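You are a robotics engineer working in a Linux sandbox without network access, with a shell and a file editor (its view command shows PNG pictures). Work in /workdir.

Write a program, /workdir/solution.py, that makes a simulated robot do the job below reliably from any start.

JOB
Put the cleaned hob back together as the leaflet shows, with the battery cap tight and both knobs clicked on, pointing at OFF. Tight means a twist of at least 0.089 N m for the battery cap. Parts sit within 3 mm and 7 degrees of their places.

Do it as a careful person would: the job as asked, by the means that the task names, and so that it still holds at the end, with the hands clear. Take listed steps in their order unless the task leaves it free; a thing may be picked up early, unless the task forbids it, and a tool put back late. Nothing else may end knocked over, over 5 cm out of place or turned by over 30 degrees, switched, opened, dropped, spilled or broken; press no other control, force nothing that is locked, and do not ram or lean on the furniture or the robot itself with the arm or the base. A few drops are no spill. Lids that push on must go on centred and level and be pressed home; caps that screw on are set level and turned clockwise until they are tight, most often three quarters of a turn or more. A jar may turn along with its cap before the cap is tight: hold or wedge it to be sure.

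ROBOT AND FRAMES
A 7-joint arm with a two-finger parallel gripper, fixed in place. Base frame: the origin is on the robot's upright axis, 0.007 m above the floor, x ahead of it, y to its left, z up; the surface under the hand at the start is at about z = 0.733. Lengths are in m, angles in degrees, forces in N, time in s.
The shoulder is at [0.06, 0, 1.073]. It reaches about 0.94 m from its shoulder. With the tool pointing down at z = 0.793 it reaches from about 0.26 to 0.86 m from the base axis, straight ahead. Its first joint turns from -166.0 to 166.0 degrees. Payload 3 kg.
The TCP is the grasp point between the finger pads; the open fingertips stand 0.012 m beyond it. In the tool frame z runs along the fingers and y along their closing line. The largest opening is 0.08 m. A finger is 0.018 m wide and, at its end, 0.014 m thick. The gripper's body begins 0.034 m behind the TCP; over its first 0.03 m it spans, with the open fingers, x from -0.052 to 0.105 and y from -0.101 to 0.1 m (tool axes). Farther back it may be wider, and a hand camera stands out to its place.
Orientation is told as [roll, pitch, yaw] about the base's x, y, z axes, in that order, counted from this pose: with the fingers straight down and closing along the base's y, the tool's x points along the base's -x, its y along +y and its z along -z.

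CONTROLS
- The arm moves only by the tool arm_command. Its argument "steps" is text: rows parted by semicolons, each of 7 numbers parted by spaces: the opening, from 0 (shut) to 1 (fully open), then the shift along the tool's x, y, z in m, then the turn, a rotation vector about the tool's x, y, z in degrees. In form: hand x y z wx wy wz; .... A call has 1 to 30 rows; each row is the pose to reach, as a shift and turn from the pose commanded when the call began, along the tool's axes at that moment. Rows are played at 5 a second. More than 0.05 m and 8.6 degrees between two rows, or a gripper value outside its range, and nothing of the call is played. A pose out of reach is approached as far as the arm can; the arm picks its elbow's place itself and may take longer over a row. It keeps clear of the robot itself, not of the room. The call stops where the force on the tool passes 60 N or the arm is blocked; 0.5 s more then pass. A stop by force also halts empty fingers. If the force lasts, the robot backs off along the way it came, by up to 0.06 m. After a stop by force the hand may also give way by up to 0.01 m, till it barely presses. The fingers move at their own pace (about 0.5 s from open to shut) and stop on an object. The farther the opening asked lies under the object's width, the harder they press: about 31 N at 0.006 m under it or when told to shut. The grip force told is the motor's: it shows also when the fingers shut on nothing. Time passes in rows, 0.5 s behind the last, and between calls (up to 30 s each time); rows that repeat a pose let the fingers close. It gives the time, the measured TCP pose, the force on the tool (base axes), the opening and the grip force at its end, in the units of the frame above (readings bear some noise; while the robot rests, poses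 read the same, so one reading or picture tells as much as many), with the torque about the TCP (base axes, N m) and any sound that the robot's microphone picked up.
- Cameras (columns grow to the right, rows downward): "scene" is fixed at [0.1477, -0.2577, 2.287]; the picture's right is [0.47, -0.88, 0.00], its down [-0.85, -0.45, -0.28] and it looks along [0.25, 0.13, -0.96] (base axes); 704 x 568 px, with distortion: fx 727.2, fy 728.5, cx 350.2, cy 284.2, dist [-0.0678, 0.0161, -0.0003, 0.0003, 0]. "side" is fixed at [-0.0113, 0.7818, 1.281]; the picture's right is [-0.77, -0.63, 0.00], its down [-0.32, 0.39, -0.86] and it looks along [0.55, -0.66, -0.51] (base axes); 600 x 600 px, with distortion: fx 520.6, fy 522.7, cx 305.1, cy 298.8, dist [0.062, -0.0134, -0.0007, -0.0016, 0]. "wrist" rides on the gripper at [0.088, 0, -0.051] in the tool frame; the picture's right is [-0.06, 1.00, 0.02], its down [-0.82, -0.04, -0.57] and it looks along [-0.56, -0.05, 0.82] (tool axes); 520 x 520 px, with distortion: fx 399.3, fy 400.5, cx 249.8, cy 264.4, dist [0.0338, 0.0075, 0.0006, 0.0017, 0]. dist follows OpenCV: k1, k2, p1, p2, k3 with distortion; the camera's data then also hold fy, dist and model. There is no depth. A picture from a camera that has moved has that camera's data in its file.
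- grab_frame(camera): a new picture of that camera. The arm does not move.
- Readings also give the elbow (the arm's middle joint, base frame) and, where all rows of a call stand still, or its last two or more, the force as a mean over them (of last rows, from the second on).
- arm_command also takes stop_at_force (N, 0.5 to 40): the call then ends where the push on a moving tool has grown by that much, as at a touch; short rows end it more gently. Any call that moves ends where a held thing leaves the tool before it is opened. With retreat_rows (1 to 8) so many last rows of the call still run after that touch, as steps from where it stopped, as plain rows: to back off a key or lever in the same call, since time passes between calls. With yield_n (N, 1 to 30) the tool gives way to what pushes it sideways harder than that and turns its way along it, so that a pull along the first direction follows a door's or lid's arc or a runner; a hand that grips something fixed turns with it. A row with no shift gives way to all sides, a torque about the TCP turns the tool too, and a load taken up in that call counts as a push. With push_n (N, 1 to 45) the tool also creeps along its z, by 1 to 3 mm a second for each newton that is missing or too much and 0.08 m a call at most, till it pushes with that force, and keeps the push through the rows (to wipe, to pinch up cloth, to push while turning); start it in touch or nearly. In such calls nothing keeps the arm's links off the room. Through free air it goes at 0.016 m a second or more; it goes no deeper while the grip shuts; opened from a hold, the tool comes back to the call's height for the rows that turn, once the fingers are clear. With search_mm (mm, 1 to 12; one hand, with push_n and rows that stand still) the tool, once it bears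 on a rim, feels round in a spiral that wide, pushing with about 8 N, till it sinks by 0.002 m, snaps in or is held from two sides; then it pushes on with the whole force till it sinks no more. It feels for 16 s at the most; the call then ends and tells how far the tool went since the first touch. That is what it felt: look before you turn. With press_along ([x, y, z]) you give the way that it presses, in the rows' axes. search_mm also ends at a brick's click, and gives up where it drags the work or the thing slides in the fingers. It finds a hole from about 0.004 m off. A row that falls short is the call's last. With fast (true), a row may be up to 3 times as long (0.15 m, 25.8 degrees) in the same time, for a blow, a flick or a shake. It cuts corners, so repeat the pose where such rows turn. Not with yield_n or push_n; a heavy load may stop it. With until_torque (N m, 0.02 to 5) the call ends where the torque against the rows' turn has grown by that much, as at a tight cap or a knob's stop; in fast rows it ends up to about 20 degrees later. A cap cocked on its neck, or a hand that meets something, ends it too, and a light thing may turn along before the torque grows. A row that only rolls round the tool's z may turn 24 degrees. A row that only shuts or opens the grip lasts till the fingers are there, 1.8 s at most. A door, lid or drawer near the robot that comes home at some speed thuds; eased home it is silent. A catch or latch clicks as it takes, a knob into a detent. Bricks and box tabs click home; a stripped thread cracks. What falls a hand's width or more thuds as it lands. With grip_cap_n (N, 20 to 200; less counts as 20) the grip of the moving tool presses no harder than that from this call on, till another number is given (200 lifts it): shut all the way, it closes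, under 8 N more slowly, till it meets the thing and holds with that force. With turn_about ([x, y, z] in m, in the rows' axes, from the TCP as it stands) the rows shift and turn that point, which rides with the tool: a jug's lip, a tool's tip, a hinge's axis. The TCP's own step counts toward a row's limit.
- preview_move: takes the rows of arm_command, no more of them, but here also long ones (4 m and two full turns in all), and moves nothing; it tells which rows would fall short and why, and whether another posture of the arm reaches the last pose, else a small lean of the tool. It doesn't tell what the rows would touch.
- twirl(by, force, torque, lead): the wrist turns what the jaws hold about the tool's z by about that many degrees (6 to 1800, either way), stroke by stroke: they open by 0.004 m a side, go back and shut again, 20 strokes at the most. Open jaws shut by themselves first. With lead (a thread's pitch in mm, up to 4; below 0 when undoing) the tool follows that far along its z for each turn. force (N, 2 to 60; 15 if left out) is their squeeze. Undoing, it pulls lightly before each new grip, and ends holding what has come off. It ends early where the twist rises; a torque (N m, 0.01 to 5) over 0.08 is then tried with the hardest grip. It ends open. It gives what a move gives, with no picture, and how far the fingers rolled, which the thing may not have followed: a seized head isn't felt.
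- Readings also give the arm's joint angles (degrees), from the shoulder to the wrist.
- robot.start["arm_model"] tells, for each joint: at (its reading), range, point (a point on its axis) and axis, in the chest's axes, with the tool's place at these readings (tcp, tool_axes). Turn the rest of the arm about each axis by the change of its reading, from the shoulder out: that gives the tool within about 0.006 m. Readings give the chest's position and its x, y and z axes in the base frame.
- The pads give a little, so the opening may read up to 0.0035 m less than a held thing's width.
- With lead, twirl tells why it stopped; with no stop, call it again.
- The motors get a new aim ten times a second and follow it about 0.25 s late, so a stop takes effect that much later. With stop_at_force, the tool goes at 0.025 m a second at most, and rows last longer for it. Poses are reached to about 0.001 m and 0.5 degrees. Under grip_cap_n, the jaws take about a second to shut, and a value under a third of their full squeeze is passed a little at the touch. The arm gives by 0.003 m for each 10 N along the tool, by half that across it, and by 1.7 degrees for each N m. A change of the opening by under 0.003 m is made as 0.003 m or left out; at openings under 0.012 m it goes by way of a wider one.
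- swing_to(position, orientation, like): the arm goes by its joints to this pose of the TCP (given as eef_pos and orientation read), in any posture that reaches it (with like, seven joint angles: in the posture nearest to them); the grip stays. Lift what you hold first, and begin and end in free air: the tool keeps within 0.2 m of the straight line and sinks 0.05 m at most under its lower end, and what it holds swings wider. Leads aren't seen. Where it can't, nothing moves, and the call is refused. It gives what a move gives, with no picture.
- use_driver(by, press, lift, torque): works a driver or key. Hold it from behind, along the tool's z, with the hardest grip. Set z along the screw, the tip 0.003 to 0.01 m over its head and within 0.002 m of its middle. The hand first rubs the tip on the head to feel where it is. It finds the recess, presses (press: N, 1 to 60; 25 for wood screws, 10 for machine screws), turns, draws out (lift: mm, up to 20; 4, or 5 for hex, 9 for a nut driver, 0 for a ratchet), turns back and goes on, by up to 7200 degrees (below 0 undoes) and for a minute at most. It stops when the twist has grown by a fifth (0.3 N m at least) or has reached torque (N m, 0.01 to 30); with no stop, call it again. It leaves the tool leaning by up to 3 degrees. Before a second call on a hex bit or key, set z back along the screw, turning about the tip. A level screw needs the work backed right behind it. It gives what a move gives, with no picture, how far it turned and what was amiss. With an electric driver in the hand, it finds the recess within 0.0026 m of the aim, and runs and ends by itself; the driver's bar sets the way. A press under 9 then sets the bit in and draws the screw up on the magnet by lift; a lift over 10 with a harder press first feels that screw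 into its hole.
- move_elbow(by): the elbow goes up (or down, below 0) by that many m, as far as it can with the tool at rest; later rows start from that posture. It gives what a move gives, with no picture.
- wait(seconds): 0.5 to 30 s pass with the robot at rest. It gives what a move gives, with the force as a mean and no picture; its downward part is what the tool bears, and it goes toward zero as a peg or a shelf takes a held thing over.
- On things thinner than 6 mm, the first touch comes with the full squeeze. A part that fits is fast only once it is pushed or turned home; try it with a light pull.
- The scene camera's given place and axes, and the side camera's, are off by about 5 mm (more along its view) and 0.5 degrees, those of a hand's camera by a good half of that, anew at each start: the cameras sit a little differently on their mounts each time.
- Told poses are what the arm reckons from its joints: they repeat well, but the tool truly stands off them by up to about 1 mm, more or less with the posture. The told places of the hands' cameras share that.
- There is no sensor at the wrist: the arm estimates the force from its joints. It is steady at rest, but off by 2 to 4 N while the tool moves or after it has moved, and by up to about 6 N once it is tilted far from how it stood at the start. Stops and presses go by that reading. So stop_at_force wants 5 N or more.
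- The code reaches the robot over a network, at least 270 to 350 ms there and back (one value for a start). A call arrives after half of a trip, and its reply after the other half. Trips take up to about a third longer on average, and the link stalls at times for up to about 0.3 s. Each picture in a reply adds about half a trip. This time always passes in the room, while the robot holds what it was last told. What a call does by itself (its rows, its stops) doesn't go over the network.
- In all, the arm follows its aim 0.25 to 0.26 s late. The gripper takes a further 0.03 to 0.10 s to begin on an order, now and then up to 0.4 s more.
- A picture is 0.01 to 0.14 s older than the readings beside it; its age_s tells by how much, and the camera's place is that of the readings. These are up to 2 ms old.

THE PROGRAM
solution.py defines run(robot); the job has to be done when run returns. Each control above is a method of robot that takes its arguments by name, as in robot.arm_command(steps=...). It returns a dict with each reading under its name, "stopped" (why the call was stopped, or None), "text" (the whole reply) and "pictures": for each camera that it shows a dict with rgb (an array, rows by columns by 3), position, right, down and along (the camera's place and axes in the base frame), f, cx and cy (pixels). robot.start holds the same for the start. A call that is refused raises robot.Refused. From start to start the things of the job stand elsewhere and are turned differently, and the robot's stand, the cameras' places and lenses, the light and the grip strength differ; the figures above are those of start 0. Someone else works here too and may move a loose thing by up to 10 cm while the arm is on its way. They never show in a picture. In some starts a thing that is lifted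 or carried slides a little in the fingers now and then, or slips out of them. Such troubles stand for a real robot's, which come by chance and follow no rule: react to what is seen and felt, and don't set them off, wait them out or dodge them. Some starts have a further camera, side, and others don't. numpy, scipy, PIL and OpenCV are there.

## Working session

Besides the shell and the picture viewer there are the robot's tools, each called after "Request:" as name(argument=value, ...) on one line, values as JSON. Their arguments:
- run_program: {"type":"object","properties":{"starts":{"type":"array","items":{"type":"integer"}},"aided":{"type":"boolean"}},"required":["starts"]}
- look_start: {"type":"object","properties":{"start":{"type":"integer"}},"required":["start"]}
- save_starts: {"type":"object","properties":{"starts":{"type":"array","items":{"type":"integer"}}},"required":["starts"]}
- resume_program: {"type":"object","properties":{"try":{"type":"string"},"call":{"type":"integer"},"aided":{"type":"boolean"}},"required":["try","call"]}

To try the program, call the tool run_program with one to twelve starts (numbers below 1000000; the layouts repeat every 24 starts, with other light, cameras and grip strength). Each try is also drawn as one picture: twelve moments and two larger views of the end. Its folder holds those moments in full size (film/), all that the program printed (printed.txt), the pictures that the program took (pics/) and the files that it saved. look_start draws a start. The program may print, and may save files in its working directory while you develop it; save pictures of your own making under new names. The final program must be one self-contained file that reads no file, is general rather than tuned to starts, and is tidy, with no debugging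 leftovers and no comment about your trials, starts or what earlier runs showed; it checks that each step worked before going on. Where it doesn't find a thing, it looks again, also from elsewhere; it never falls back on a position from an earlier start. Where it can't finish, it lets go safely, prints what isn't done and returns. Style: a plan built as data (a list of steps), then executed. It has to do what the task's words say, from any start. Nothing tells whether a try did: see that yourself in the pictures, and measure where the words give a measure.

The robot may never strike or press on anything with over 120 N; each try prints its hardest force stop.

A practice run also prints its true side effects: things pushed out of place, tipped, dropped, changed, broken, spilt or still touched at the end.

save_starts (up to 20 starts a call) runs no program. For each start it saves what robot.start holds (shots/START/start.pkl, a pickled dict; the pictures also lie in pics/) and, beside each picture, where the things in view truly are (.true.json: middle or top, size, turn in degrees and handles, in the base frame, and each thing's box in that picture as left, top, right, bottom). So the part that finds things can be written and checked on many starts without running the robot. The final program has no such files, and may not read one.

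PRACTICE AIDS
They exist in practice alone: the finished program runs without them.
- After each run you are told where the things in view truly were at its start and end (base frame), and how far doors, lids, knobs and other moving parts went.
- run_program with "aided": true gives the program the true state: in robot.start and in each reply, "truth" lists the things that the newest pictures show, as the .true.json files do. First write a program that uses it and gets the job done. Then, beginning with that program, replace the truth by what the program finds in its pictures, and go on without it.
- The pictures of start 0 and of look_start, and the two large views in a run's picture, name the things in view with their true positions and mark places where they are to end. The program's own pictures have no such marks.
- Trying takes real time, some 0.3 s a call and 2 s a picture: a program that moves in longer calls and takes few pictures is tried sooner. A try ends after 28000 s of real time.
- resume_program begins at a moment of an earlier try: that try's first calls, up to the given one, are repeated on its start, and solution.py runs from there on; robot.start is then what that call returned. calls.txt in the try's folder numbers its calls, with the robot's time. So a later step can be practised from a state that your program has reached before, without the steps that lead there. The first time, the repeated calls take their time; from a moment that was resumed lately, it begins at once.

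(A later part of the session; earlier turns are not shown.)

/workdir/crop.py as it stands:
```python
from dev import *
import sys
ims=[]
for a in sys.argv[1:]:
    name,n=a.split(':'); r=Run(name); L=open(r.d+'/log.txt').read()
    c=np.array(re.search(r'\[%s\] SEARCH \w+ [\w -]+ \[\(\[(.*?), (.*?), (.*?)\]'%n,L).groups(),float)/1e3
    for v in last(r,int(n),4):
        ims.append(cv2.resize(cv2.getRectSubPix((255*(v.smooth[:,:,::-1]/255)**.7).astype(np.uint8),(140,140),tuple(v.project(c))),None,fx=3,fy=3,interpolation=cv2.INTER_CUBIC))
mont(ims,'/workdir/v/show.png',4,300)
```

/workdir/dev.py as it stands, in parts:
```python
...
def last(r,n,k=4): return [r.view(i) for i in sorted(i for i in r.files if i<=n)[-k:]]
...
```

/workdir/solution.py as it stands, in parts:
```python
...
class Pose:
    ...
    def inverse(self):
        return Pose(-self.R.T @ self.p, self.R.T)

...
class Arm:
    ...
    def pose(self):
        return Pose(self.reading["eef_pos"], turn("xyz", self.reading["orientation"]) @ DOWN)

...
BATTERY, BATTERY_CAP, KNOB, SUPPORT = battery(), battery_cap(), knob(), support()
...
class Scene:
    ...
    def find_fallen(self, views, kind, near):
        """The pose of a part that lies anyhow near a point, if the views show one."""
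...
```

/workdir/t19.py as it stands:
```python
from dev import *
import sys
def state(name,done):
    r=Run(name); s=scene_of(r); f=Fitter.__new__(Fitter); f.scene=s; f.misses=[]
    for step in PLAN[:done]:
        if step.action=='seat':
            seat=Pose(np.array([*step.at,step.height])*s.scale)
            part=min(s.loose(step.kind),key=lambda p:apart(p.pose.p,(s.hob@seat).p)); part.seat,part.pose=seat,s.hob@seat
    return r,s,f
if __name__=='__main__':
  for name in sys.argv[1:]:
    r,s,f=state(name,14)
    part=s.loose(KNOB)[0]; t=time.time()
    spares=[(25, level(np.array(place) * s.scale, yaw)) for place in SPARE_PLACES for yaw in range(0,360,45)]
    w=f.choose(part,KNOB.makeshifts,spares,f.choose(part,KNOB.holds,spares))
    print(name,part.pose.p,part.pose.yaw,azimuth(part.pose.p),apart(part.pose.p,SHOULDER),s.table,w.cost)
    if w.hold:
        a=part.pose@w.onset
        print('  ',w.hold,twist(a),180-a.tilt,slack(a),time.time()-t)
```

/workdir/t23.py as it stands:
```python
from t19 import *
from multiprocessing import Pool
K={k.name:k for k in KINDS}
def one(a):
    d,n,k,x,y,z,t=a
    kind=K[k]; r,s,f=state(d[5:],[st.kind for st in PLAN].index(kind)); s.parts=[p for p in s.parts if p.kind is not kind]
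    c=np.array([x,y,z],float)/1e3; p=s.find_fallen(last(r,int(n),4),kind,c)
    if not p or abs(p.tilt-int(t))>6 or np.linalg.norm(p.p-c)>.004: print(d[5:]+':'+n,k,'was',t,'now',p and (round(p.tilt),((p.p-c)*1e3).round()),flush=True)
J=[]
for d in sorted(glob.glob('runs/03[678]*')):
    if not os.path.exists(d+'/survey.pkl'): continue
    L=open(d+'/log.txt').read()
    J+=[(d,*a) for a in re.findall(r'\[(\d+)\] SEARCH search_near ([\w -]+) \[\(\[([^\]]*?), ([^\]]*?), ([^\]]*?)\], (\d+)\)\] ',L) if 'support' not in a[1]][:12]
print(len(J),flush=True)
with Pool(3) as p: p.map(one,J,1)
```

```bash
cd /workdir && cat src/head.py src/geo.py src/arm.py
```

```text
import collections
import contextlib
import copy
import dataclasses
import functools
import itertools
import re

import cv2
import numpy as np
from scipy import fft, ndimage
from scipy.optimize import least_squares
from scipy.spatial.transform import Rotation

# ---------------------------------------------------------------- geometry

DOWN = np.diag([-1.0, 1.0, -1.0])
UP = np.array([0.0, 0.0, 1.0])


def turn(axis, degrees):
    return Rotation.from_euler(axis, degrees, degrees=True).as_matrix()


def rotvec(vector):
    return Rotation.from_rotvec(vector).as_matrix()


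def unit(v):
    return v / np.maximum(np.linalg.norm(v, axis=-1, keepdims=True), 1e-12)


def squared(v):
    return np.einsum("...k,...k->...", v, v)


def wrap(degrees, period=360.0):
    return (degrees + period / 2) % period - period / 2


def heading(v):
    return float(np.degrees(np.arctan2(v[1], v[0])))


def apart(a, b):
    """Level distance between two points."""
    return float(np.hypot(a[0] - b[0], a[1] - b[1]))


class Pose:
    """A rigid placement: position p and axes R (as columns)."""

    def __init__(self, p=(0, 0, 0), R=np.eye(3)):
        self.p, self.R = np.array(p, float), np.array(R, float)

    def __matmul__(self, other):
        return Pose(self.p + self.R @ other.p, self.R @ other.R)

    def __call__(self, points):
        return np.asarray(points, float) @ self.R.T + self.p

    def inverse(self):
        return Pose(-self.R.T @ self.p, self.R.T)

    def shifted(self, by):
        return Pose(self.p + by, self.R)

    def at_height(self, z):
        return Pose([self.p[0], self.p[1], z], self.R)

    @property
    def yaw(self):
        return heading(self.R[:, 0])

    @property
    def tilt(self):
        return float(np.degrees(np.arccos(np.clip(self.R[2, 2], -1, 1))))


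def level(p, yaw=0.0):
    return Pose(p, turn("z", yaw))


def swung(pose, pivot, degrees):
    """The pose turned about the upright line through a point."""
    return level(pivot, degrees) @ pose.shifted(-pivot)


class Tube:
    """An upright cylinder, hollow if it has a bore."""

    def __init__(self, radius, z0, z1, bore=0.0, at=(0, 0)):
        self.radius, self.bore, self.z, self.at = radius, bore, (z0, z1), np.array(at, float)

    def edges(self, eye):
        for r in filter(None, (self.radius, self.bore)):
            a = np.linspace(0, 2 * np.pi, int(np.clip(4 * r, 24, 120)), endpoint=False)
            for z in self.z:
                yield (np.c_[self.at + r * np.c_[np.cos(a), np.sin(a)], np.full(len(a), z)],
                       np.c_[-np.sin(a), np.cos(a), 0 * a])
        to_eye = eye[:2] - self.at
        if np.hypot(*to_eye) > self.radius:
            for side in (-1, 1):
                a = np.arctan2(to_eye[1], to_eye[0]) + side * np.arccos(self.radius / np.hypot(*to_eye))
                foot = self.at + self.radius * np.array([np.cos(a), np.sin(a)])
                yield line([*foot, self.z[0]], [*foot, self.z[1]])

    def hides(self, eye, rays, far):
        t = np.sort((np.array(self.z) - eye[2]) / (rays[:, 2:] + 1e-12), axis=1).clip(0, far)
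        start, flat = eye[:2] - self.at, rays[:, :2]
        nearest = np.clip(-(flat @ start) / ((flat ** 2).sum(1) + 1e-12), t[:, 0], t[:, 1])
        off = [np.linalg.norm(start + flat * s[:, None], axis=1) for s in (nearest, t[:, 0], t[:, 1])]
        return (t[:, 0] < t[:, 1]) & (off[0] < self.radius) & (np.maximum(off[1], off[2]) > self.bore)


class Block:
    """A box along the axes, between two opposite corners."""

    def __init__(self, a, b):
        self.corners = np.sort(np.array([a, b], float), axis=0)
        self.z = self.corners[:, 2]

    def edges(self, eye):
        for axis, i, j in itertools.product(range(3), (0, 1), (0, 1)):
            ends = self.corners.copy()
            ends[:, axis - 1], ends[:, axis - 2] = self.corners[i, axis - 1], self.corners[j, axis - 2]
            yield line(*ends)

    def hides(self, eye, rays, far):
        t = (self.corners[:, None] - eye) / (rays + 1e-12)
        return t.min(0).max(1).clip(0, far) < t.max(0).min(1).clip(0, far)


def box(xs, ys, zs):
    return np.array(list(itertools.product(xs, ys, zs)), float)


def skin(boxes, step):
    """Points all over the faces of boxes that are given by their corners."""
    found = []
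    for corners in boxes:
        low, high = corners.min(0), corners.max(0)
        points = box(*(np.linspace(a, b, int((b - a) / step) + 2) for a, b in zip(low, high)))
        found.append(points[((points == low) | (points == high)).any(1)])
    return np.vstack(found)


def circle(radius, z, n=24):
    a = np.linspace(0, 2 * np.pi, n, endpoint=False)
    return np.c_[radius * np.cos(a), radius * np.sin(a), np.full(n, z)]


def circles(radius, *heights):
    return np.vstack([circle(radius, z) for z in heights])


def line(a, b):
    """Points along a straight edge, with their tangents."""
    a, b = np.array(a, float), np.array(b, float)
    length = np.linalg.norm(b - a)
    n = int(min(length / 1.5, 40))
    s = np.linspace(0, 1, n + 2)[1:-1, None]
    return a + s * (b - a), np.tile(unit(b - a), (n, 1))


def hidden(solids, eye, points, far=1e3):
    """Which lines of sight meet a solid, up to far times the points' distance."""
    result = np.zeros(len(points), bool)
    for solid in solids:
        result |= solid.hides(eye, points - eye, far)
    return result


def outline(solids, eye):
    """Points on the solids' silhouette, with the directions that lead out of it."""
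    points, tangents = map(np.vstack, zip(*(edge for solid in solids for edge in solid.edges(eye))))
    across = unit(np.cross(points - eye, tangents))
    ahead, behind = (hidden(solids, eye, points + s * across) for s in (0.06, -0.06))
    keep = ahead != behind
    return points[keep], np.where(ahead[:, None], -across, across)[keep]


# ---------------------------------------------------------------- pictures

class View:
    """A picture with its camera; mount corrects the camera's told place."""

    def __init__(self, picture, mount=Pose()):
        self.smooth = cv2.GaussianBlur(np.asarray(picture["rgb"], np.float32), (0, 0), 0.7)
        u, _, vt = np.linalg.svd(np.array([picture[k] for k in ("right", "down", "along")], float).T)
        self.told = Pose(picture["position"], u @ vt)
        self.pose = self.told @ mount
        self.focal = np.array([picture["f"], picture.get("fy", picture["f"])])
        self.middle = np.array([picture["cx"], picture["cy"]])
        self.dist = np.array(picture.get("dist", np.zeros(5)), float)
        self.free = np.pad(np.ones(np.subtract(self.smooth.shape[:2], 6), np.uint8), 3)
        self.screens = []

    def distort(self, xy):
        k1, k2, p1, p2, k3 = self.dist
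        x, y = xy[..., 0], xy[..., 1]
        r2 = np.minimum(x * x + y * y, 2.0)
        radial = 1 + r2 * (k1 + r2 * (k2 + r2 * k3))
        return np.stack([x * radial + 2 * p1 * x * y + p2 * (r2 + 2 * x * x),
                         y * radial + p1 * (r2 + 2 * y * y) + 2 * p2 * x * y], -1)

    def project(self, points, pose=None):
        local = (pose or self.pose).inverse()(points)
        xy = np.where(local[..., 2:] > 1e-3, local[..., :2] / np.maximum(local[..., 2:], 1e-3), 9.0)
        return self.distort(xy.clip(-9, 9)) * self.focal + self.middle

    def on_level(self, pixels, z):
        """Where the pixels' lines of sight meet the height z."""
        seen = (np.asarray(pixels, float) - self.middle) / self.focal
        xy = seen
        for _ in range(6):
            xy = xy + seen - self.distort(xy)
        rays = np.concatenate([xy, np.ones_like(xy[..., :1])], -1) @ self.pose.R.T
        return self.pose.p + rays * (z - self.pose.p[2]) / np.minimum(rays[..., 2:], -1e-3)

    def colours(self, pixels):
        pixels = np.asarray(pixels, np.float32)
        grid = pixels if pixels.ndim == 3 else pixels[None]
        found = cv2.remap(self.smooth, grid, None, cv2.INTER_LINEAR, borderMode=cv2.BORDER_REPLICATE)
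        return found.reshape(*pixels.shape[:-1], 3)

    def shows(self, pixels):
        """Which pixels lie in the picture and clear of the robot."""
        rows, columns = self.free.shape
        u, v = np.rint(pixels[..., 0]).astype(int), np.rint(pixels[..., 1]).astype(int)
        return self.free[v.clip(0, rows - 1), u.clip(0, columns - 1)] > 0

    def sees(self, points, scale):
        """Which points show in the picture, with no screen before them."""
        seen = self.shows(self.project(points))
        for solids, place in self.screens:
            local = place.inverse()
            seen &= ~hidden(solids, local(self.pose.p) / scale, local(points) / scale, far=0.987)
        return seen

    def behind(self, *bodies):
        """This view without what the convex bodies, given by their corners, cover."""
        view = copy.copy(self)
        view.free = self.free.copy()
        for corners in bodies:
            points = (corners[:, None] + np.linspace(0, 1, 9)[:, None, None, None] * (corners - corners[:, None]))
            local = self.pose.inverse()(points.reshape(-1, 3))
            local = local[np.abs(local[:, :2]).max(1) < 5 * local[:, 2]]
            if len(local):
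                hull = cv2.convexHull(np.rint(self.project(local, Pose())).astype(np.int32))
                cv2.polylines(cv2.fillConvexPoly(view.free, hull, 0), [hull], True, 0, 9)
        return view

    def past(self, screens):
        """This view with things, as (solids, pose), that hide what lies beyond them."""
        view = copy.copy(self)
        view.screens = self.screens + screens
        return view

    def find_edges(self, pixels, normals, reach):
        """The offset along each normal of the clearest edge nearby, and its contrast."""
        s = np.arange(-reach - 1.5, reach + 1.6, 0.5)
        along = normals[:, ::-1] * [1, -1]
        profile = sum(self.colours((pixels + k * along)[:, None] + s[:, None] * normals[:, None])
                      for k in (-1, 0, 1)) / 3
        slope = np.linalg.norm(profile[:, 4:] - profile[:, :-4], axis=2)
        s = s[2:-2]
        peak = (slope[:, 1:-1] >= slope[:, 2:]) & (slope[:, 1:-1] >= slope[:, :-2])
        merit = peak * slope[:, 1:-1] * (1 - 0.5 * (s[1:-1] / reach) ** 2)
        best, each = merit.argmax(1), np.arange(len(pixels))
        a, b, c = (slope[each, best + k] for k in range(3))
        return s[best + 1] + np.clip(0.25 * (a - c) / (a - 2 * b + c - 1e-6), -0.5, 0.5), b * peak[each, best]
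# ---------------------------------------------------------------- the arm

SHOULDER = np.array([0.06, 0.0, 1.073])
UPPER_ARM, FOREARM, FOREARM_KINK = 0.3266, 0.3928, 12.1
FOLDED, STRETCHED = 0.208, UPPER_ARM + FOREARM
FULL_GAP = 0.08
TWIST_MIDDLE, TWIST_RANGE = 45.0, 152.0
HAND = [box(*spans) / 1000 for spans in (
    ((-20, 20), (-102, 102), (-100, -34)), ((-52, -28), (-17, 17), (-83, -45)), ((75, 114), (-20, 20), (-78, -42)),
    ((30, 85), (-20, 20), (-95, -65)), ((-62, 44), (-62, 44), (-160, -100)))]


def azimuth(p):
    return heading(np.asarray(p) - SHOULDER)


def around(angle, radius, z):
    return np.r_[SHOULDER[:2] + turn("z", angle)[:2, 0] * radius, z]


def facing(yaw, pitch=0.0, roll=0.0):
    """Tool axes; a pitch above 0 raises the camera's side of the hand."""
    return turn("z", yaw) @ turn("x", roll) @ turn("y", pitch) @ DOWN


def unfold(tool):
    """A tool pose as position, lean and yaw, with the yaw on the wrist's own branch."""
    axis = np.cross(-UP, tool.R[:, 2])
    lean = unit(axis) * np.arctan2(np.linalg.norm(axis), -tool.R[2, 2])
    middle = azimuth(tool.p) + TWIST_MIDDLE
    yaw = middle + wrap(Pose(R=rotvec(-lean) @ tool.R @ DOWN).yaw - middle)
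    return np.r_[tool.p, np.degrees(lean[:2]), yaw]


def fold(numbers):
    return Pose(numbers[:3], rotvec(np.radians([*numbers[3:5], 0])) @ facing(numbers[5]))


def twist(tool):
    return unfold(tool)[5] - azimuth(tool.p)


def wrist(tool):
    """Where the forearm ends."""
    z = tool.R[:, 2]
    to_flange = tool.p - 0.207 * z - SHOULDER
    return SHOULDER + to_flange - 0.088 * unit(to_flange - z * (to_flange @ z))


def slack(tool):
    """How much farther the arm could stretch or fold at this tool pose."""
    x, y, z = wrist(tool) - SHOULDER
    return min(STRETCHED - np.linalg.norm([x, y, z]), np.linalg.norm([x, y, max(z, 0)]) - FOLDED)


def within_reach(tool):
    """The tool pose, moved toward the robot or away from it as far as the arm needs."""
    outward = turn("z", azimuth(tool.p))[:, 0]
    return min((tool.shifted(k / 100 * outward) for k in sorted(range(-15, 21), key=abs)), key=lambda t: slack(t) < 0.015)


def cramped(tool):
    """Whether the arm, with its elbow on top, has to fold up or wring its wrist to lean the tool like this."""
    x, _, z = tool.R.T
    if z[2] < -0.95:
        return False
    to_wrist = wrist(tool) - SHOULDER
    span = np.linalg.norm(to_wrist)
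    bend = np.arccos(min((span ** 2 + FOREARM ** 2 - UPPER_ARM ** 2) / (2 * span * FOREARM), 1))
    dip = np.degrees(bend - np.arcsin(to_wrist[2] / span)) + FOREARM_KINK
    forearm, _, over_forearm = turn("yz", [dip, heading(to_wrist)]).T
    link = unit(forearm - z * (forearm @ z))
    last_joint = twist(tool) + wrap(heading([-x @ link, np.cross(link, x) @ z]) - twist(tool))
    return span < 0.225 or z @ over_forearm > -0.2 or abs(last_joint - TWIST_MIDDLE) > TWIST_RANGE


def fingers(gap):
    """The fingers as boxes in the tool frame."""
    pieces = ((0.009, 0.0135, -0.007, 0.012), (0.01, 0.021, -0.014, -0.007), (0.011, 0.027, -0.036, -0.014))
    return [box((-half, half), (side * gap / 2, side * (gap / 2 + thick)), z)
            for half, thick, *z in pieces for side in (-1, 1)]


class Setback(Exception):
    """Something didn't go as it should."""


class Impasse(Exception):
    """Trying again won't help."""


class Arm:
    """Moves the tool through poses given in the base frame."""

    def __init__(self, robot):
        self.robot, self.reading, self.gap = robot, robot.start, FULL_GAP
        self.aim = self.pose
        self.sounds = []

    @property
    def pose(self):
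        return Pose(self.reading["eef_pos"], turn("xyz", self.reading["orientation"]) @ DOWN)

    @property
    def force(self):
        return np.array(self.reading["contact_force"])

    @property
    def opening(self):
        return self.reading["opening"]

    def told(self, words):
        return words in self.reading["text"]

    def call(self, control, **arguments):
        try:
            self.reading = {**self.reading, **getattr(self.robot, control)(**arguments)}
        except self.robot.Refused as refusal:
            raise Setback(f"{control} was refused: {refusal}") from refusal
        self.sounds += re.findall(r"\w+", " ".join(re.findall("heard:(.*)", self.reading["text"])))
        return self.reading

    def play(self, poses, **options):
        """One call through the poses; tells whether it ran to its end."""
        rows = []
        for pose in poses:
            change = self.aim.inverse() @ pose
            row = (self.gap / FULL_GAP, *change.p, *Rotation.from_matrix(change.R).as_rotvec(degrees=True))
            rows.append(" ".join(f"{value:.5f}" for value in row))
        if self.call("arm_command", steps=";".join(rows), **options)["stopped"] or self.told("out of reach"):
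            self.aim = self.pose
            return False
        self.aim = poses[-1]
        miss = self.aim.inverse() @ self.pose
        if np.linalg.norm(miss.p) < 0.004 and self.force[2] < 3 and np.linalg.norm(self.force) < 7:
            # The commanded pose is never told, so its estimate is drawn toward the readings.
            self.aim = self.aim @ Pose(0.6 * miss.p, rotvec(0.3 * Rotation.from_matrix(miss.R).as_rotvec()))
        return True

    def move(self, *goals, step=0.04, **options):
        """Goes through the goals in straight lines; tells whether it arrived."""
        poses, here = [], unfold(self.aim)
        for goal in map(unfold, goals):
            way = goal - here
            n = int(max(np.linalg.norm(way[:3]) / step, (np.hypot(*way[3:5]) + abs(way[5])) / 7.5)) + 1
            poses += [fold(here + way * k / n) for k in range(1, n + 1)]
            here = goal
        return all(self.play(poses[k:k + 22], **options) for k in range(0, len(poses), 22))

    def grip(self, gap):
        """Sets the fingers and waits till they are there or hold something; gives their opening."""
        self.gap = float(np.clip(gap, 0, FULL_GAP))
        for _ in range(3):
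            self.play([self.aim] * 2)
            if self.opening > self.gap - 0.002 and (self.opening < self.gap + 0.002 or self.reading["grasp_force"] > 10):
                break
        return self.opening

    def swing(self, goal):
        """Goes through free air; where it can, by the joints and into the posture with the elbow on top."""
        back = azimuth(self.aim.p) - azimuth(goal.p)
        for short in np.linspace(back, 0, int(abs(back) / 60) + 2)[1:]:
            tool = swung(goal, SHOULDER, short)
            try:
                self.call("swing_to", position=tool.p.tolist(),
                          orientation=Rotation.from_matrix(tool.R @ DOWN).as_euler("xyz", degrees=True).tolist(),
                          like=[azimuth(wrist(tool)), 10, 0, 110, 0, 50, float(-twist(tool))])
                self.aim = self.pose
            except Setback:
                self.move(tool)
```

```bash
cd /workdir && sed -i 's/Pool(3)/Pool(2)/' t23.py && (OMP_NUM_THREADS=1 timeout 3000 python3 t23.py > v/t23.out 2>&1 &) ; sed -n 108,210p src/parts.py; cat src/fit.py
```

```text
    def attitudes(self):
        """Axes in which it may come to rest after a fall, so close together that its outline differs little."""
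        step = 360 / np.hypot(self.radius, self.height / 2) ** 0.9
        yaws = np.arange(0, min(self.period, 180), 1.3 * step) if self.angular else [0]
        steepest = 135 if self.height > self.radius else 45 if self.angular else 95
        for tilt in np.arange(0, steepest, max(step, 10)):
            count = 1 + int(360 * np.sin(np.radians(tilt)) / max(step, 10))
            for toward, yaw in itertools.product(np.linspace(0, 360, count, endpoint=False), yaws):
                yield turn("zyz", [yaw - toward, tilt, toward])

    @property
    def small(self):
        """Whether it fits between the fingers."""
        return self.radius < 40

    @property
    def angular(self):
        return any(isinstance(solid, Block) for solid in self.layers[0])


def bowl(name, hole):
    wall = [Tube(72, 12, 13.3, 70), Tube(70.5, 8, 12, 66), Tube(67.5, 1, 8, 63), Tube(64, 0, 1.3, hole)]
    return Kind(name, 72, [wall], rims=[(72, 13), (hole, 5)],
                paints=[("blue", circle(hole + 6, 1.3)), ("blue", circle(68, 12))],
                holds=[Hold(3.6, 6, at=(0, -68.3 * side), roll=14 * side, pitch=0) for side in (-1, 1)], entry=65, droop=17)


def head(name, radius):
    collar, notch = radius - 14.5, Block((-4.3, -radius, 14), (4.3, 8.2 - radius, 14.1))
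    body = [Tube(radius + 0.7, 0, 13), Tube(collar, 13, 19, collar - 2.5)]
    beside_notch = [yaw for yaw in ALL_ROUND if abs(wrap(yaw, 180)) >= 30]
    return Kind(name, radius, [body, [Tube(9.15, 14, 14.1)], [Tube(9.15, -0.1, 0)], [notch]],
                rims=[(radius, 13), (9.15, 13)], boss=body[1],
                paints=[("grey", circles(radius - 5, 0, 14)), ("grey", circle(collar - 1, 19))],
                holds=[Hold(2 * radius, 2.5, yaws=beside_notch), Hold(2 * collar, 14.7, 4, cost=60)], entry=23,
                mark=(box((-2, 0, 2), (2 - radius, 5 - radius), (14,)), -1), period=360, waist=6.5, leans=TOPPLING)


def ring(name, radius):
    wall, top = (Tube(radius, z, 11.6, radius - 4.5) for z in (0, 11.5))
    return Kind(name, radius, [[wall], [top]], rims=[(radius, 13), (radius - 4.5, 13)],
                paints=[("brass", circle(radius - 2.2, 11.6))],
                holds=[Hold(2 * radius, 2), Hold(2 * radius, 6, 3, cost=30)], entry=8, nests=True,
                waist=6, leans=TOPPLING)


def cap(name, radius):
    spigot = Tube(radius - 5.7, 0, 7)
    return Kind(name, radius, [[Tube(radius, 7, 14.6), spigot]], rims=[(radius, 13)], boss=spigot,
                paints=[("black", circles(radius - 2.5, 7, 14.6)), ("black", circle(9, 14.6))],
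                holds=[Hold(2 * radius, 2.5), Hold(2 * radius, 8, 3, cost=30)], entry=5, sink=5,
                waist=11, leans=TOPPLING)


def support():
    solids = [Tube(3.75, 0, 21, at=at) for at in itertools.product((-LEG, LEG), repeat=2)]
    side = [((-87.75, 81.25, 20.5), (87.75, 87.75, 29.5)), ((-3.25, 28.5, 47.7), (3.25, 87.5, 56.8)),
            ((-3.25, 78.5, 29), (3.25, 87.5, 48))]
    solids += [Block(*level((0, 0, 0), yaw)(corners)) for yaw in SQUARELY for corners in side]
    return Kind("pan support", 124, [solids], rims=[], paints=[], entry=8, period=90,
                holds=[Hold(6.5, 41, 8, at=(x, 0), yaws=SQUARELY, pitch=0) for x in (-40, 40)])


FIN_HOLDS = [Hold(33, 10, yaws=(0, 180), pitch=0), Hold(10.6, 16, yaws=(90, 270), pitch=0, cost=30)]


def knob():
    body = [Tube(17.9, 0, 8.4), Block((-5.3, -16.5, 7), (5.3, 16.5, 25.7))]
    stripe, flanked = (box(xs, (6, 9, 12), (25.8,)) for xs in ((0,), (-3.7, 0, 3.7)))
    askew = [dataclasses.replace(FIN_HOLDS[1], spare=12, skew=(yaw, roll), cost=40 + abs(roll) + abs(yaw) / 3)
             for yaw in range(-32, 33, 16) for roll in range(-21, 22, 7)]
    return Kind("knob", 18, [body, [Block((-1.8, 3, 25.7), (1.8, 15, 25.8))]], rims=[(18, 5)],
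                paints=[("black", circles(14, 0, 8.4)), ("white", stripe)],
                holds=[*FIN_HOLDS, Hold(36, 1.5, cost=20)], makeshifts=askew,
                mark=(flanked, np.repeat([-1, 2, -1], 3)), period=360,
                entry=13, snug=True, waist=7, leans=(0, 20, 30, 40))


def battery():
    return Kind("battery", 7, [[Tube(6.9, 0, 48.7)]], rims=[(7, 48)], entry=26, sink=18,
                paints=[("green", circle(7, 9)), ("white", circle(3, 48.7))],
                holds=[Hold(14, 26, 8), Hold(14, 37, 5, cost=30)], waist=33, leans=(0,))


def battery_cap():
    return Kind("battery cap", 15, [[Tube(15, 0, 23.2)], [Tube(12, -0.1, 0)]], rims=[(15, 23)], entry=12, sink=1,
                paints=[("red", np.vstack([circle(11, 23.2), circle(15.1, 12)]))],
                holds=[Hold(30, 3), Hold(30, 9, cost=15)], waist=14, leans=(0, 20, 90, 112))


WIDE_BOWL, NARROW_BOWL = bowl("wide-holed drip bowl", 40.7), bowl("narrow-holed drip bowl", 32.7)
LARGE_HEAD, SMALL_HEAD = head("large burner head", 38.3), head("small burner head", 30.3)
LARGE_RING, SMALL_RING = ring("large flame ring", 29.5), ring("small flame ring", 21.5)
LARGE_CAP, SMALL_CAP = cap("large burner cap", 29.6), cap("small burner cap", 21.7)
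BATTERY, BATTERY_CAP, KNOB, SUPPORT = battery(), battery_cap(), knob(), support()
# ---------------------------------------------------------------- fitting shapes to pictures

def traced(view, layers, pose, scale):
    """The visible outline points of a shape's layers, with their pixels and picture normals."""
    eye = pose.inverse()(view.pose.p) / scale
    found = []
    for layer in layers:
        points, out = outline(layer, eye)
        others = [solid for other in layers if other is not layer for solid in other]
        clear = ~hidden(others, eye, points + 0.1 * out, far=0.996)
        found.append((points[clear], out[clear]))
    points, out = map(np.vstack, zip(*found))
    pixels = view.project(pose(points * scale))
    normals = unit(view.project(pose((points + 0.1 * out) * scale)) - pixels)
    shown = view.sees(pose(points * scale), scale)
    return points[shown], pixels[shown], normals[shown]


def grain(image):
    """Edge directions as complex numbers at twice their angle, about 1 long at a clear edge."""
    logs = np.log(image + 12)
    slope = cv2.Sobel(logs, -1, 1, 0, scale=1 / 8) + 1j * cv2.Sobel(logs, -1, 0, 1, scale=1 / 8)
    doubled = (slope ** 2).sum(2)
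    return doubled / (np.abs(doubled) + 0.07 ** 2)


def best_shift(view, pixels, normals, reach):
    """The shift in pixels that lays an outline best on the picture's edges."""
    field = np.pad(grain(view.smooth), reach)
    total = np.zeros((2 * reach + 1,) * 2)
    for (u, v), (nx, ny) in zip(np.rint(pixels).astype(int), normals):
        total += (field[v:v + 2 * reach + 1, u:u + 2 * reach + 1] * complex(nx, -ny) ** 2).real
    return np.array(np.unravel_index(cv2.GaussianBlur(total, (0, 0), 1).argmax(), total.shape))[::-1] - reach


WIDE, NARROW = (6, 4, 3, 2, 2), (2, 2, 2)

Fit = collections.namedtuple("Fit", "pose scale mount support points latest")


def fit(views, layers, pose, scale, spread, search=0, mount=None, reaches=WIDE):
    """Fits a shape's outline to the views.

    spread tells how far these may be off: position (3, mm), turn (3, degrees), and then, if
    given, size (percent) and the camera's mount (3 mm, 3 degrees). Those at 0 are held.
    reaches tells for each round how many pixels from the outline an edge is looked for.
    The result's support is the share of the outline that lies on an edge; latest is that of the last view.
    """
    spread = np.pad(np.array(spread, float), (0, 13 - len(spread)))
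    free = spread > 0

    def state(x):
        change = np.zeros(13)
        change[free] = x * spread[free]
        return (Pose(pose.p + change[:3] / 1000, rotvec(np.radians(change[3:6])) @ pose.R),
                scale * (1 + change[6] / 100),
                mount and mount @ Pose(change[7:10] / 1000, rotvec(np.radians(change[10:]))))

    def misses(x, matches):
        where, size, fix = state(x)
        return np.concatenate([((view.project(where(points * size), fix and view.told @ fix) - edges)
                                * normals).sum(1) for view, points, edges, normals, _ in matches])

    x = np.zeros(free.sum())
    for round_, reach in enumerate(reaches):
        where, size, fix = state(x)
        matches = []
        for view in views:
            if fix:
                view.pose = view.told @ fix
            points, pixels, normals = traced(view, layers, where, size)
            if len(points) < 12:
                continue
            if search and round_ == 0:
                pixels = pixels + best_shift(view, pixels, normals, search)
            offsets, contrast = view.find_edges(pixels, normals, reach)
            matches.append((view, points, pixels + offsets[:, None] * normals, normals, contrast))
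        if not matches:
            return Fit(pose, scale, mount, 0.0, 0, 0.0)
        contrast = np.concatenate([match[-1] for match in matches])
        weights = np.clip((contrast - 5) / 30, 0, 1)

        def residuals(x):
            off = misses(x, matches) / (reach / 4)
            return np.r_[0.5 * weights * np.sign(off) * np.sqrt(np.log1p(off ** 2)), x]

        x = least_squares(residuals, x, max_nfev=12).x
    met = (np.abs(misses(x, matches)) < 1.0) & (contrast > 12)
    return Fit(*state(x), met.mean(), len(met), met[-len(matches[-1][1]):].mean())


def best_fit(views, layers, pose, scale, spread, search=0):
    """The best of the fits from the pose itself and of those that first search so many pixels around."""
    return max((fit(views, layers, pose, scale, spread, pixels, reaches=reaches)
                for pixels in {0, search} for reaches in (WIDE, NARROW)),
               key=lambda result: result.support)


# ---------------------------------------------------------------- finding the hob

class Grid:
    """Square cells over a level patch; rows run along y and columns along x."""

    def __init__(self, low, high, cell):
        self.low, self.cell = np.array(low[:2], float), cell
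        self.xy = np.stack(np.meshgrid(*(np.arange(low[k], high[k], cell) for k in (0, 1))), -1)
        self.shape = self.xy.shape[:2]

    def index(self, points):
        column, row = np.moveaxis(np.rint((points[..., :2] - self.low) / self.cell).astype(int), -1, 0)
        return row.clip(0, self.shape[0] - 1), column.clip(0, self.shape[1] - 1)

    def picture(self, view, z):
        """The view laid out on the height z: the window that it covers, its colours, the cells it shows."""
        corners = view.on_level(np.array([[0, 0], [0, 1], [1, 0], [1, 1]]) * view.free.shape[::-1], z)
        rows, columns = (np.arange(k.min(), k.max() + 1) for k in self.index(corners))
        nodes = np.stack(np.meshgrid(*(np.arange(k[0] - 4.5, k[-1] + 12, 8) for k in (columns, rows))), -1)
        pixels = view.project(np.dstack([self.low + nodes * self.cell, np.full(nodes.shape[:2], z)]))
        pixels = cv2.resize(pixels.astype(np.float32), None, fx=8, fy=8)[8:8 + len(rows), 8:8 + len(columns)]
        return (np.s_[rows[0]:rows[-1] + 1, columns[0]:columns[-1] + 1], view.colours(pixels),
                cv2.remap(view.free, pixels, None, cv2.INTER_NEAREST) > 0)


def peaks(score, least, spacing, most):
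    rows, columns = np.nonzero((score == ndimage.maximum_filter(score, spacing)) & (score > least))
    best = np.argsort(-score[rows, columns])[:most]
    return rows[best], columns[best]


def dark_spots(view, z):
    """Where the view shows dark round spots of a socket's size, taken to lie at the height z."""
    middle = view.on_level(view.middle, z)
    grid = Grid(middle - 0.36, middle + 0.36, 0.001)
    window, image, shown = grid.picture(view, z)
    light = cv2.GaussianBlur(np.log(image.mean(2) + 10), (0, 0), 1.0)

    def toward(angle, radius):
        return np.roll(light, (round(radius * np.sin(angle)), round(radius * np.cos(angle))), (0, 1))

    score = np.min([toward(a, 14) - toward(a, 7) for a in np.radians(np.arange(0, 360, 30))], axis=0)
    return grid.xy[window][peaks(score * shown, 0.2, 21, 14)] @ [1, 1j]


def find_hob(views):
    """The hob's rough pose and scale, from the pattern of its sockets and battery tube."""
    pattern = np.array([*SOCKETS, BATTERY_TUBE]) @ [1, 1j]
    spots = [dark_spots(view, USUAL_PLATE_HEIGHT) for view in views]
    pooled = np.concatenate(spots)
    best = None
    for a, b in (pair for seen in spots for pair in itertools.combinations(seen, 2)):
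        for m, n in itertools.permutations(pattern, 2):
            factor = (a - b) / (m - n)
            if abs(m - n) < 120 or not 0.00085 < abs(factor) < 0.00112:
                continue
            origin = a - factor * m
            off = np.abs(origin + factor * pattern[:, None] - pooled)
            met = off.min(1) < 0.012
            score = met.sum() + 0.1 * np.exp(-(off / 0.008) ** 2).sum()
            if met[-1] and met.sum() >= 7 and (best is None or score > best[0]):
                yaw = np.degrees(np.angle(factor))
                best = score, level([origin.real, origin.imag, USUAL_PLATE_HEIGHT], yaw), abs(factor)
    return best and best[1:]
```

```bash
cd /workdir && cat src/find.py; awk 'length>120' solution.py | wc -l; awk '{ if (length>m) m=length } END {print m}' solution.py
```

```text
# ---------------------------------------------------------------- finding the parts

def usual_colour(views, pose, scale, points, solids=()):
    """The median colour of a shape's points, where they are in sight."""
    seen, places = [], pose(points * scale)
    for view in views:
        shown = view.sees(places, scale) & ~hidden(solids, pose.inverse()(view.pose.p) / scale, points, far=0.998)
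        seen.extend(view.colours(view.project(places))[shown])
    return np.median(seen, axis=0) + 6 if len(seen) > 2 else None


def showing(views, point):
    """The views that show a point, nearest first."""
    return sorted((view for view in views if view.shows(view.project(point))),
                  key=lambda view: np.linalg.norm(view.pose.p - point))


def turned_to_mark(views, kind, pose, scale, step=3):
    """The pose turned about the part's axis till its mark, if it has one, lies where the views show it."""
    if not kind.mark:
        return pose
    points, lightness = kind.mark
    turns = turn("z", np.arange(0, 360, step))
    places = pose(np.einsum("aij,nj->ani", turns, points) * scale)
    score = np.zeros(len(turns))
    for view in views:
        if pose.inverse()(view.pose.p)[2] > kind.height * scale:
            pixels = view.project(places)
            blue = np.log(view.colours(pixels)[..., 2] + 10)
            score += (lightness * (blue - np.median(blue)) * view.shows(pixels)).mean(1)
    return pose @ Pose(R=turns[score.argmax()])


def relief(views, kind, pose, scale):
    """Above 0 if the views show a part's boss where this pose has it, below 0 if they should and don't."""
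    total = 0
    for view in views if kind.boss else ():
        _, pixels, normals = traced(view.past([(kind.solids[:1], pose)]), [[kind.boss]], pose, scale)
        columns, rows = np.rint(pixels).astype(int).T
        total += ((grain(view.smooth)[rows, columns] * (normals @ [1, -1j]) ** 2).real - 0.3).sum()
    return total


def paint_errors(views, kind, pose, scale, white, ground):
    """Tells for each of a part's colours how far from it the views are."""
    for paint, points in kind.paints:
        colour = usual_colour(views, pose, scale, points, kind.solids)
        if colour is None or ground is None:
            yield 1.0
            continue
        # Where it is overexposed, a colour loses the light's cast.
        red, green, blue = np.log(colour / [white, white if colour.max() < 250 else np.ones(3)]).T
        tones = np.c_[red - green, blue - green, np.full(2, np.log(colour[1] / ground[1]))]
        yield np.abs(tones - np.clip(tones, *PAINTS[paint])).sum(1).min()


class Finder:
    """Finds parts that stand upright on a level patch, in a set of views."""

    def __init__(self, views, low, high, floor, scale, white):
        self.views, self.floor, self.scale, self.white = views, floor, scale, white
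        self.grid = Grid(low, high, 1.5 * scale)
        self.fields = {}

    def field(self, height):
        """The edges that the views agree on at a height in mm over the floor."""
        if height not in self.fields:
            total, count = np.zeros(self.grid.shape, np.complex64), np.full(self.grid.shape, 0.5, np.float32)
            for view in self.views:
                window, image, shown = self.grid.picture(view, self.floor + height * self.scale)
                total[window] += grain(image) * shown
                count[window] += shown
            self.fields[height] = total / count
        return self.fields[height]

    def match(self, height, points, normals, blur):
        """How well the edges follow an outline, for each place of its middle."""
        half = int(np.abs(points[:, :2]).max() / 1.5) + 6
        kernel = np.zeros((2 * half + 1,) * 2, np.complex64)
        columns, rows = np.rint(points[:, :2] / 1.5).astype(int).T + half
        np.add.at(kernel, (rows, columns), (normals[:, :2] @ [1, 1j]) ** 2 / len(points))
        return sum(cv2.filter2D(part(self.field(height)), -1, cv2.GaussianBlur(part(kernel), (0, 0), blur))
                   for part in (np.real, np.imag))

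    def candidates(self, kind):
        best, yaws = np.zeros((2, *self.grid.shape), np.float32)
        for radius, z in kind.rims:
            best += self.match(z, circle(radius, 0, 200), circle(1, 0, 200), 0.5)
        if not kind.rims:
            points, normals = outline(kind.solids, 1e4 * UP + 1)
            frame = points[:, 2] < kind.middle[2] + 2
            for yaw in range(0, kind.period, 3):
                score = self.match(23, points[frame] @ turn("z", -yaw), normals[frame] @ turn("z", -yaw), 1.5)
                yaws[score > best], best = yaw, np.maximum(score, best)
        return [level([*self.grid.xy[cell], self.floor], yaws[cell])
                for cell in zip(*peaks(best, 0.04, 15, 20 if kind.paints else 5))]

    def find(self, kind):
        """The fits of all parts of this kind, best first; colours that are off count against their support."""
        found = []
        for pose in self.candidates(kind):
            views = showing(self.views, pose.p)[:4]
            pose = turned_to_mark(views, kind, pose, self.scale)
            ground = usual_colour(views, pose, self.scale, circle(kind.radius + 12, 0), kind.solids)
            doubt = 2 * sum(paint_errors(views, kind, pose, self.scale, self.white, ground)) + 0.15 * (len(views) < 2)
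            if doubt < 0.35:
                result = best_fit(views, kind.layers, pose, self.scale, [2, 2, 0, 0, 0, 5 * bool(kind.period)], 6)
                if result.support - doubt > 0.55:
                    found.append(result._replace(support=result.support - doubt))
        found.sort(key=lambda result: -result.support)
        return [a for k, a in enumerate(found) if all(apart(a.pose.p, b.pose.p) > 0.02 for b in found[:k])]


def askew_candidates(views, kind, centre, heights, scale):
    """Poses in any attitude, near a point, whose outline follows the views' edges; best first."""
    half = (kind.radius + 90) * scale
    grid = Grid(centre - half, centre + half * 0.999, half / 72)
    cells = np.dstack([grid.xy, np.zeros(grid.shape)])
    spectra = fft.fft2(np.array([[grain(view.colours(pixels)) * view.shows(pixels) for view in views
                                  for pixels in [view.project(cells + z * UP)]] for z in heights], np.complex64))
    spectra *= np.exp(-(4 * np.hypot(*np.meshgrid(*map(fft.fftfreq, grid.shape)))) ** 2)
    found = []
    for axes in kind.attitudes():
        pose = Pose(centre, axes) @ Pose(-kind.middle * scale)
        kernels = np.zeros(spectra.shape[1:], np.complex64)
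        for view, kernel in zip(views, kernels):
            _, pixels, normals = traced(view, kind.plain_layers, pose, scale)
            points, beside = (view.on_level(pixels + k * normals[:, ::-1] * [1, -1], centre[2]) for k in (0, 1))
            np.add.at(kernel, grid.index(points), -(unit(beside - points) @ [1, 1j, 0]) ** 2 / max(len(points), 1))
        score = fft.fftshift(fft.ifft2(np.einsum("zvij,vij->zij", spectra, fft.fft2(kernels).conj())).real, (1, 2))
        for row, column in zip(*peaks(score.max(0), 0, 11, 4)):
            middle = [*grid.xy[row, column], heights[score[:, row, column].argmax()]]
            found.append((score[:, row, column].max(), pose.shifted(middle - centre)))
    return [pose for _, pose in sorted(found, key=lambda pair: -pair[0])]


def find_askew(views, kind, candidates, scale, white, taken, rests):
    """The best fit of a part that rests near one of the candidate poses, but not at one of the taken places."""
    def coloured(pose):
        # A black face that looks sideways takes on the tint of the table.
        leeway = 0.12 if kind.colour == "black" else 0.04
        return next(paint_errors(views, kind, pose, scale, white, 0.8 * white), 0) < leeway

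    def near(pose, place):
        return np.linalg.norm(pose(kind.middle * scale) - place) < 0.02

    def likely():
        tried = []
        for pose in candidates:
            known, repeats = (sum(near(pose, place) for place in places) for places in (taken, tried))
            if not known and repeats < 12 and coloured(pose):
                tried.append(pose(kind.middle * scale))
                yield pose

    def merit(found):
        return found.points * (found.support - 0.5 - found.pose.tilt / 4000) + 5 * relief(views, kind, found.pose, scale)

    fits = []
    for count, guess in enumerate(itertools.islice(likely(), 18)):
        if count >= 6 and any(found.support > 0.8 for found in fits):
            break
        rough = best_fit(views, kind.plain_layers, guess, scale, [4, 4, 4, 10, 10, 10]).pose
        for twin in filter(coloured, (rough, kind.flipped(rough, scale))):
            marked = turned_to_mark(views, kind, twin, scale, step=180 if kind.angular else 3)
            found = best_fit(views, kind.layers, marked, scale, [3, 3, 3, 6, 6, 6])
            if found.support > 0.6 and found.points > 100 and rests(found.pose):
                fits.append(found)
    best = max(fits, key=lambda found: found.support, default=None)
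    return best and max((found for found in fits if near(found.pose, best.pose(kind.middle * scale))), key=merit)
8
136
```

```bash
cd /workdir && cat v/t23.out | head -30; pgrep -f t23.py | wc -l; for f in head geo arm hobmodel parts fit find room scene job; do awk -v f=$f 'length>120 {print f":"NR": "$0}' src/$f.py; done; python3 - <<'EOF'
import ast,collections,re
src=open('solution.py').read(); t=ast.parse(src)
cnt=collections.Counter(re.findall(r'\w+',src))
names=set()
for n in ast.walk(t):
    if isinstance(n,(ast.FunctionDef,ast.ClassDef)): names.add(n.name)
    if isinstance(n,ast.Name) and isinstance(n.ctx,ast.Store): names.add(n.id)
    if isinstance(n,ast.Attribute) and isinstance(n.ctx,ast.Store): names.add(n.attr)
    if isinstance(n,ast.alias): names.add(n.asname or n.name)
print('once',[n for n in names if cnt[n]<2])
for f in ast.walk(t):
    if isinstance(f,ast.FunctionDef):
        st={n.id for n in ast.walk(f) if isinstance(n,ast.Name) and isinstance(n.ctx,ast.Store)}|{a.arg for a in f.args.args}
        ld={n.id for n in ast.walk(f) if isinstance(n,ast.Name) and isinstance(n.ctx,ast.Load)}
        u=st-ld-{'_','self'}
        if u: print(f.name,u)
EOF
```

```text
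130
036_start140:172 small burner head was 3 now (178, array([-0., -1., 14.]))
037_start130:322 small burner cap was 16 now (6, array([-1.,  2., -3.]))
038_start169:326 battery was 21 now None
038_start171:344 battery was 0 now None
038_start174:181 large burner head was 164 now (16, array([ -3.,  -3., -13.]))
4
arm:59:     return min((tool.shifted(k / 100 * outward) for k in sorted(range(-15, 21), key=abs)), key=lambda t: slack(t) < 0.015)
arm:155:             if self.opening > self.gap - 0.002 and (self.opening < self.gap + 0.002 or self.reading["grasp_force"] > 10):
parts:133:                 holds=[Hold(3.6, 6, at=(0, -68.3 * side), roll=14 * side, pitch=0) for side in (-1, 1)], entry=65, droop=17)
find:156:         return found.points * (found.support - 0.5 - found.pose.tilt / 4000) + 5 * relief(views, kind, found.pose, scale)
scene:255:         this, other = (relief(views, kind, pose, self.scale) for pose in (part.pose, kind.flipped(part.pose, self.scale)))
job:125:             for (rank, lean), spare, turned in itertools.product(enumerate(kind.leans), SPARE_PLACES, range(0, 360, 15)):
job:153:         for (tool, cost, hold), by in itertools.product(sorted(pinches, key=lambda pinch: pinch[1])[:4], range(0, 360, 15)):
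job:155:             total = cost + room.cost(place @ grasp, PADS([[0, 0, 0]])) + self.astride(room, kind.waist_hold, place, lie + by, 50)[1] / 2
once ['__matmul__', '__str__', '__call__']
edges {'eye'}
```

```bash
cd /workdir && for a in "038_start169 300 380" "038_start171 320 400" "038_start174 160 260" "037_start130 300 380"; do set -- $a; echo "== $1"; awk -v a=$2 -v b=$3 -F'[][]' '$2>=a && $2<=b' runs/$1/log.txt | grep -E 'SEARCH|SETBACK|TOPPLE|WAY|INSPECT' | cut -c1-150 | head -12; done; cat v/t23.out | tail -n +7; pgrep -f t23.py | wc -l
```

```text
== 038_start169
[322] SEARCH search_near battery [] cpu 3
[322] SEARCH search_near battery [] cpu 2
[326] SEARCH search_near battery [([881.0, 652.0, 778.0], 21)] cpu 4
[326] SEARCH search_all battery [([881.0, 652.0, 778.0], 21)] cpu 151
[326] WAY none battery [880.6 651.9 778.4] 21
== 038_start171
[344] SEARCH search_near battery [([337.0, -70.0, 814.0], 0)] cpu 7
[344] WAY battery [337.1 -69.6 814.3] cost 9 width 14 lean 15>15 twist 39->11 slack 35 cpu 0.9 [   0. -108.  -12.] 
[367] INSPECT battery True [0.6 0.1 0.1] [-0.5 -0.2  0. ]
[367] WAY battery cap [ 624.9 -509.6  749.4] cost 20 width 30 lean 15>15 twist 67->42 slack 17 cpu 2.2 [   0.  -108.     4.6] 
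[382] TOPPLE battery cap 27 41 38 [ 42.8 158.8  63.2]
[384] SETBACK in carry dropped on purpose: left the tool battery cap
== 038_start174
[167] SETBACK in carry the arm stopped: stopped in row 16: the held thing left the tool; the commanded pose is now the measured one
[181] SEARCH search_near large burner head [([455.0, 216.0, 829.0], 164)] cpu 11
[181] WAY large burner head [454.6 216.  828.8] cost 247 width 77 lean 40>52 twist 195->85 slack 44 cpu 0.4 [ 175.8 -104.5   37.1] 
[187] SETBACK in pinch the arm stopped: out of reach
[189] WAY large burner head [454.5 216.  826.3] cost 282 width 77 lean 30>61 twist 193->85 slack 63 cpu 0.5 [ 175.8 -104.5   37.1] 
[198] SETBACK in pinch the fingers met something beside the large burner head
[200] WAY large burner head [454.2 215.9 826.5] cost 351 width 77 lean 30>59 twist 197->84 slack 64 cpu 0.5 [ 175.8 -104.5   37.1] 
[232] SEARCH search_near large burner head [([323.0, -91.0, 821.0], 179)] cpu 10
[232] WAY large burner head [323.3 -90.8 821.2] cost 77 width 77 lean 50>57 twist -74->115 slack 76 cpu 0.8 [ 177.  -100.1   37.1] 
== 037_start130
[322] SEARCH search_near small burner cap [([832.0, -391.0, 748.0], 16)] cpu 3
4
```

```bash
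cd /workdir && cat t26.py; cat > t32.py <<'EOF'
from t19 import *
import solution as S
kind=BATTERY
r,s,f=state('038_start171',9); s.parts=[p for p in s.parts if p.kind is not kind]
c=np.array([.337,-.070,.814]); print(s.hob.inverse()(c)/s.scale)
bf=S.best_fit
def b(*a,**k):
    x=bf(*a,**k); print((s.hob.inverse()(x.pose.p)/s.scale).round(1),round(x.pose.tilt),round(x.support,2),x.points); return x
S.best_fit=b
p=s.find_fallen(last(r,344,4),kind,c); print(p and (p.p,p.tilt))
EOF
OMP_NUM_THREADS=1 python3 t32.py | head -40; python3 crop.py 038_start171:344; ls -t v | head -2
```

```text
from t19 import *
import dev
K={k.name:k for k in KINDS}
_b=dev.best_fit
def bf(views,layers,pose,scale,spread,*a):
    r=_b(views,layers,pose,scale,spread,*a)
    if spread[0]==4: print('   ',(pose(kind.middle*scale)*1e3).round(),round(pose.tilt),'->',(r.pose.p*1e3).round(),round(r.pose.tilt),round(r.support,2))
    return r
dev.best_fit=bf
for a in sys.argv[1:]:
    name,n=a.split(':'); L=open(glob.glob('runs/'+name)[0]+'/log.txt').read()
    k,x,y,z=re.search(r'\[%s\] SEARCH \w+ ([\w -]+) \[\(\[(.*?), (.*?), (.*?)\]'%n,L).groups()
    kind=K[k]; r,s,f=state(name,[st.kind for st in PLAN].index(kind)); s.parts=[p for p in s.parts if p.kind is not kind]
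    print(re.findall(r'\[%s\] +askew \d'%n,L))
    c=np.array([x,y,z],float)/1e3; p=s.find_fallen(last(r,int(n),4),kind,c); print(a,p and p.tilt)
[ 169.3443 -100.2965   -0.3741]
None
show.png
t23.out
```

```bash
cd /workdir && OMP_NUM_THREADS=1 python3 t26.py 038_start171:344 | head -24; grep -E '^\[344\]' runs/038_start171/log.txt | cut -c1-150 | head -12; head -12 dev.py; cat v/t23.out | tail -n +7; pgrep -f t23.py | wc -l
```

```text
['[344]   askew 4']
    [337. -59. 829.] 39 -> [337. -72. 814.] 47 0.34
    [337. -80. 829.] 39 -> [337. -68. 815.] 35 0.36
    [337. -55. 825.] 59 -> [337. -73. 816.] 58 0.36
    [343. -70. 833.] 20 -> [337. -70. 814.] 16 0.45
    [338. -55. 809.] 118 -> [337. -73. 822.] 113 0.51
    [332. -71. 833.] 20 -> [338. -70. 815.] 16 0.4
    [340. -52. 817.] 79 -> [337. -74. 817.] 73 0.32
    [336. -78. 813.] 98 -> [337. -56. 821.] 104 0.32
    [321. -67. 817.] 98 -> [341. -70. 820.] 103 0.33
    [340. -54. 813.] 98 -> [337. -74. 821.] 101 0.37
    [342. -55. 825.] 59 -> [337. -72. 816.] 50 0.29
038_start171:344 None
[344]   askew 4 [336.8 -68.1 814.3] (array([337.1, -69.6, 814.7]), 0, np.float64(0.94))
[344] SEARCH search_near battery [([337.0, -70.0, 814.0], 0)] cpu 7
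[344] WAY battery [337.1 -69.6 814.3] cost 9 width 14 lean 15>15 twist 39->11 slack 35 cpu 0.9 [   0. -108.  -12.] 
import functools, contextlib, copy, dataclasses, itertools, json, glob, cv2, numpy as np, pickle
from scipy.spatial.transform import Rotation
from scipy.optimize import least_squares
from scipy.spatial import cKDTree
exec(open('/workdir/src/geo.py').read())
np.set_printoptions(precision=4,suppress=True,linewidth=200)
from mont import mont
def loadpic(f):
    d=json.load(open(f[:-4]+'.json')); d['rgb']=cv2.imread(f)[:,:,::-1].copy(); return d
def wrist(run): return sorted(glob.glob(f'/workdir/runs/{run}*/pics/*wrist.png'))
def fingers0(v):
    cv2.fillPoly(v.free,[np.array([[0,465],[55,370],[140,370],[140,455],[60,520],[0,520]]),np.array([[520,420],[495,362],[415,362],[415,450],[520,520]])],0)
4
```

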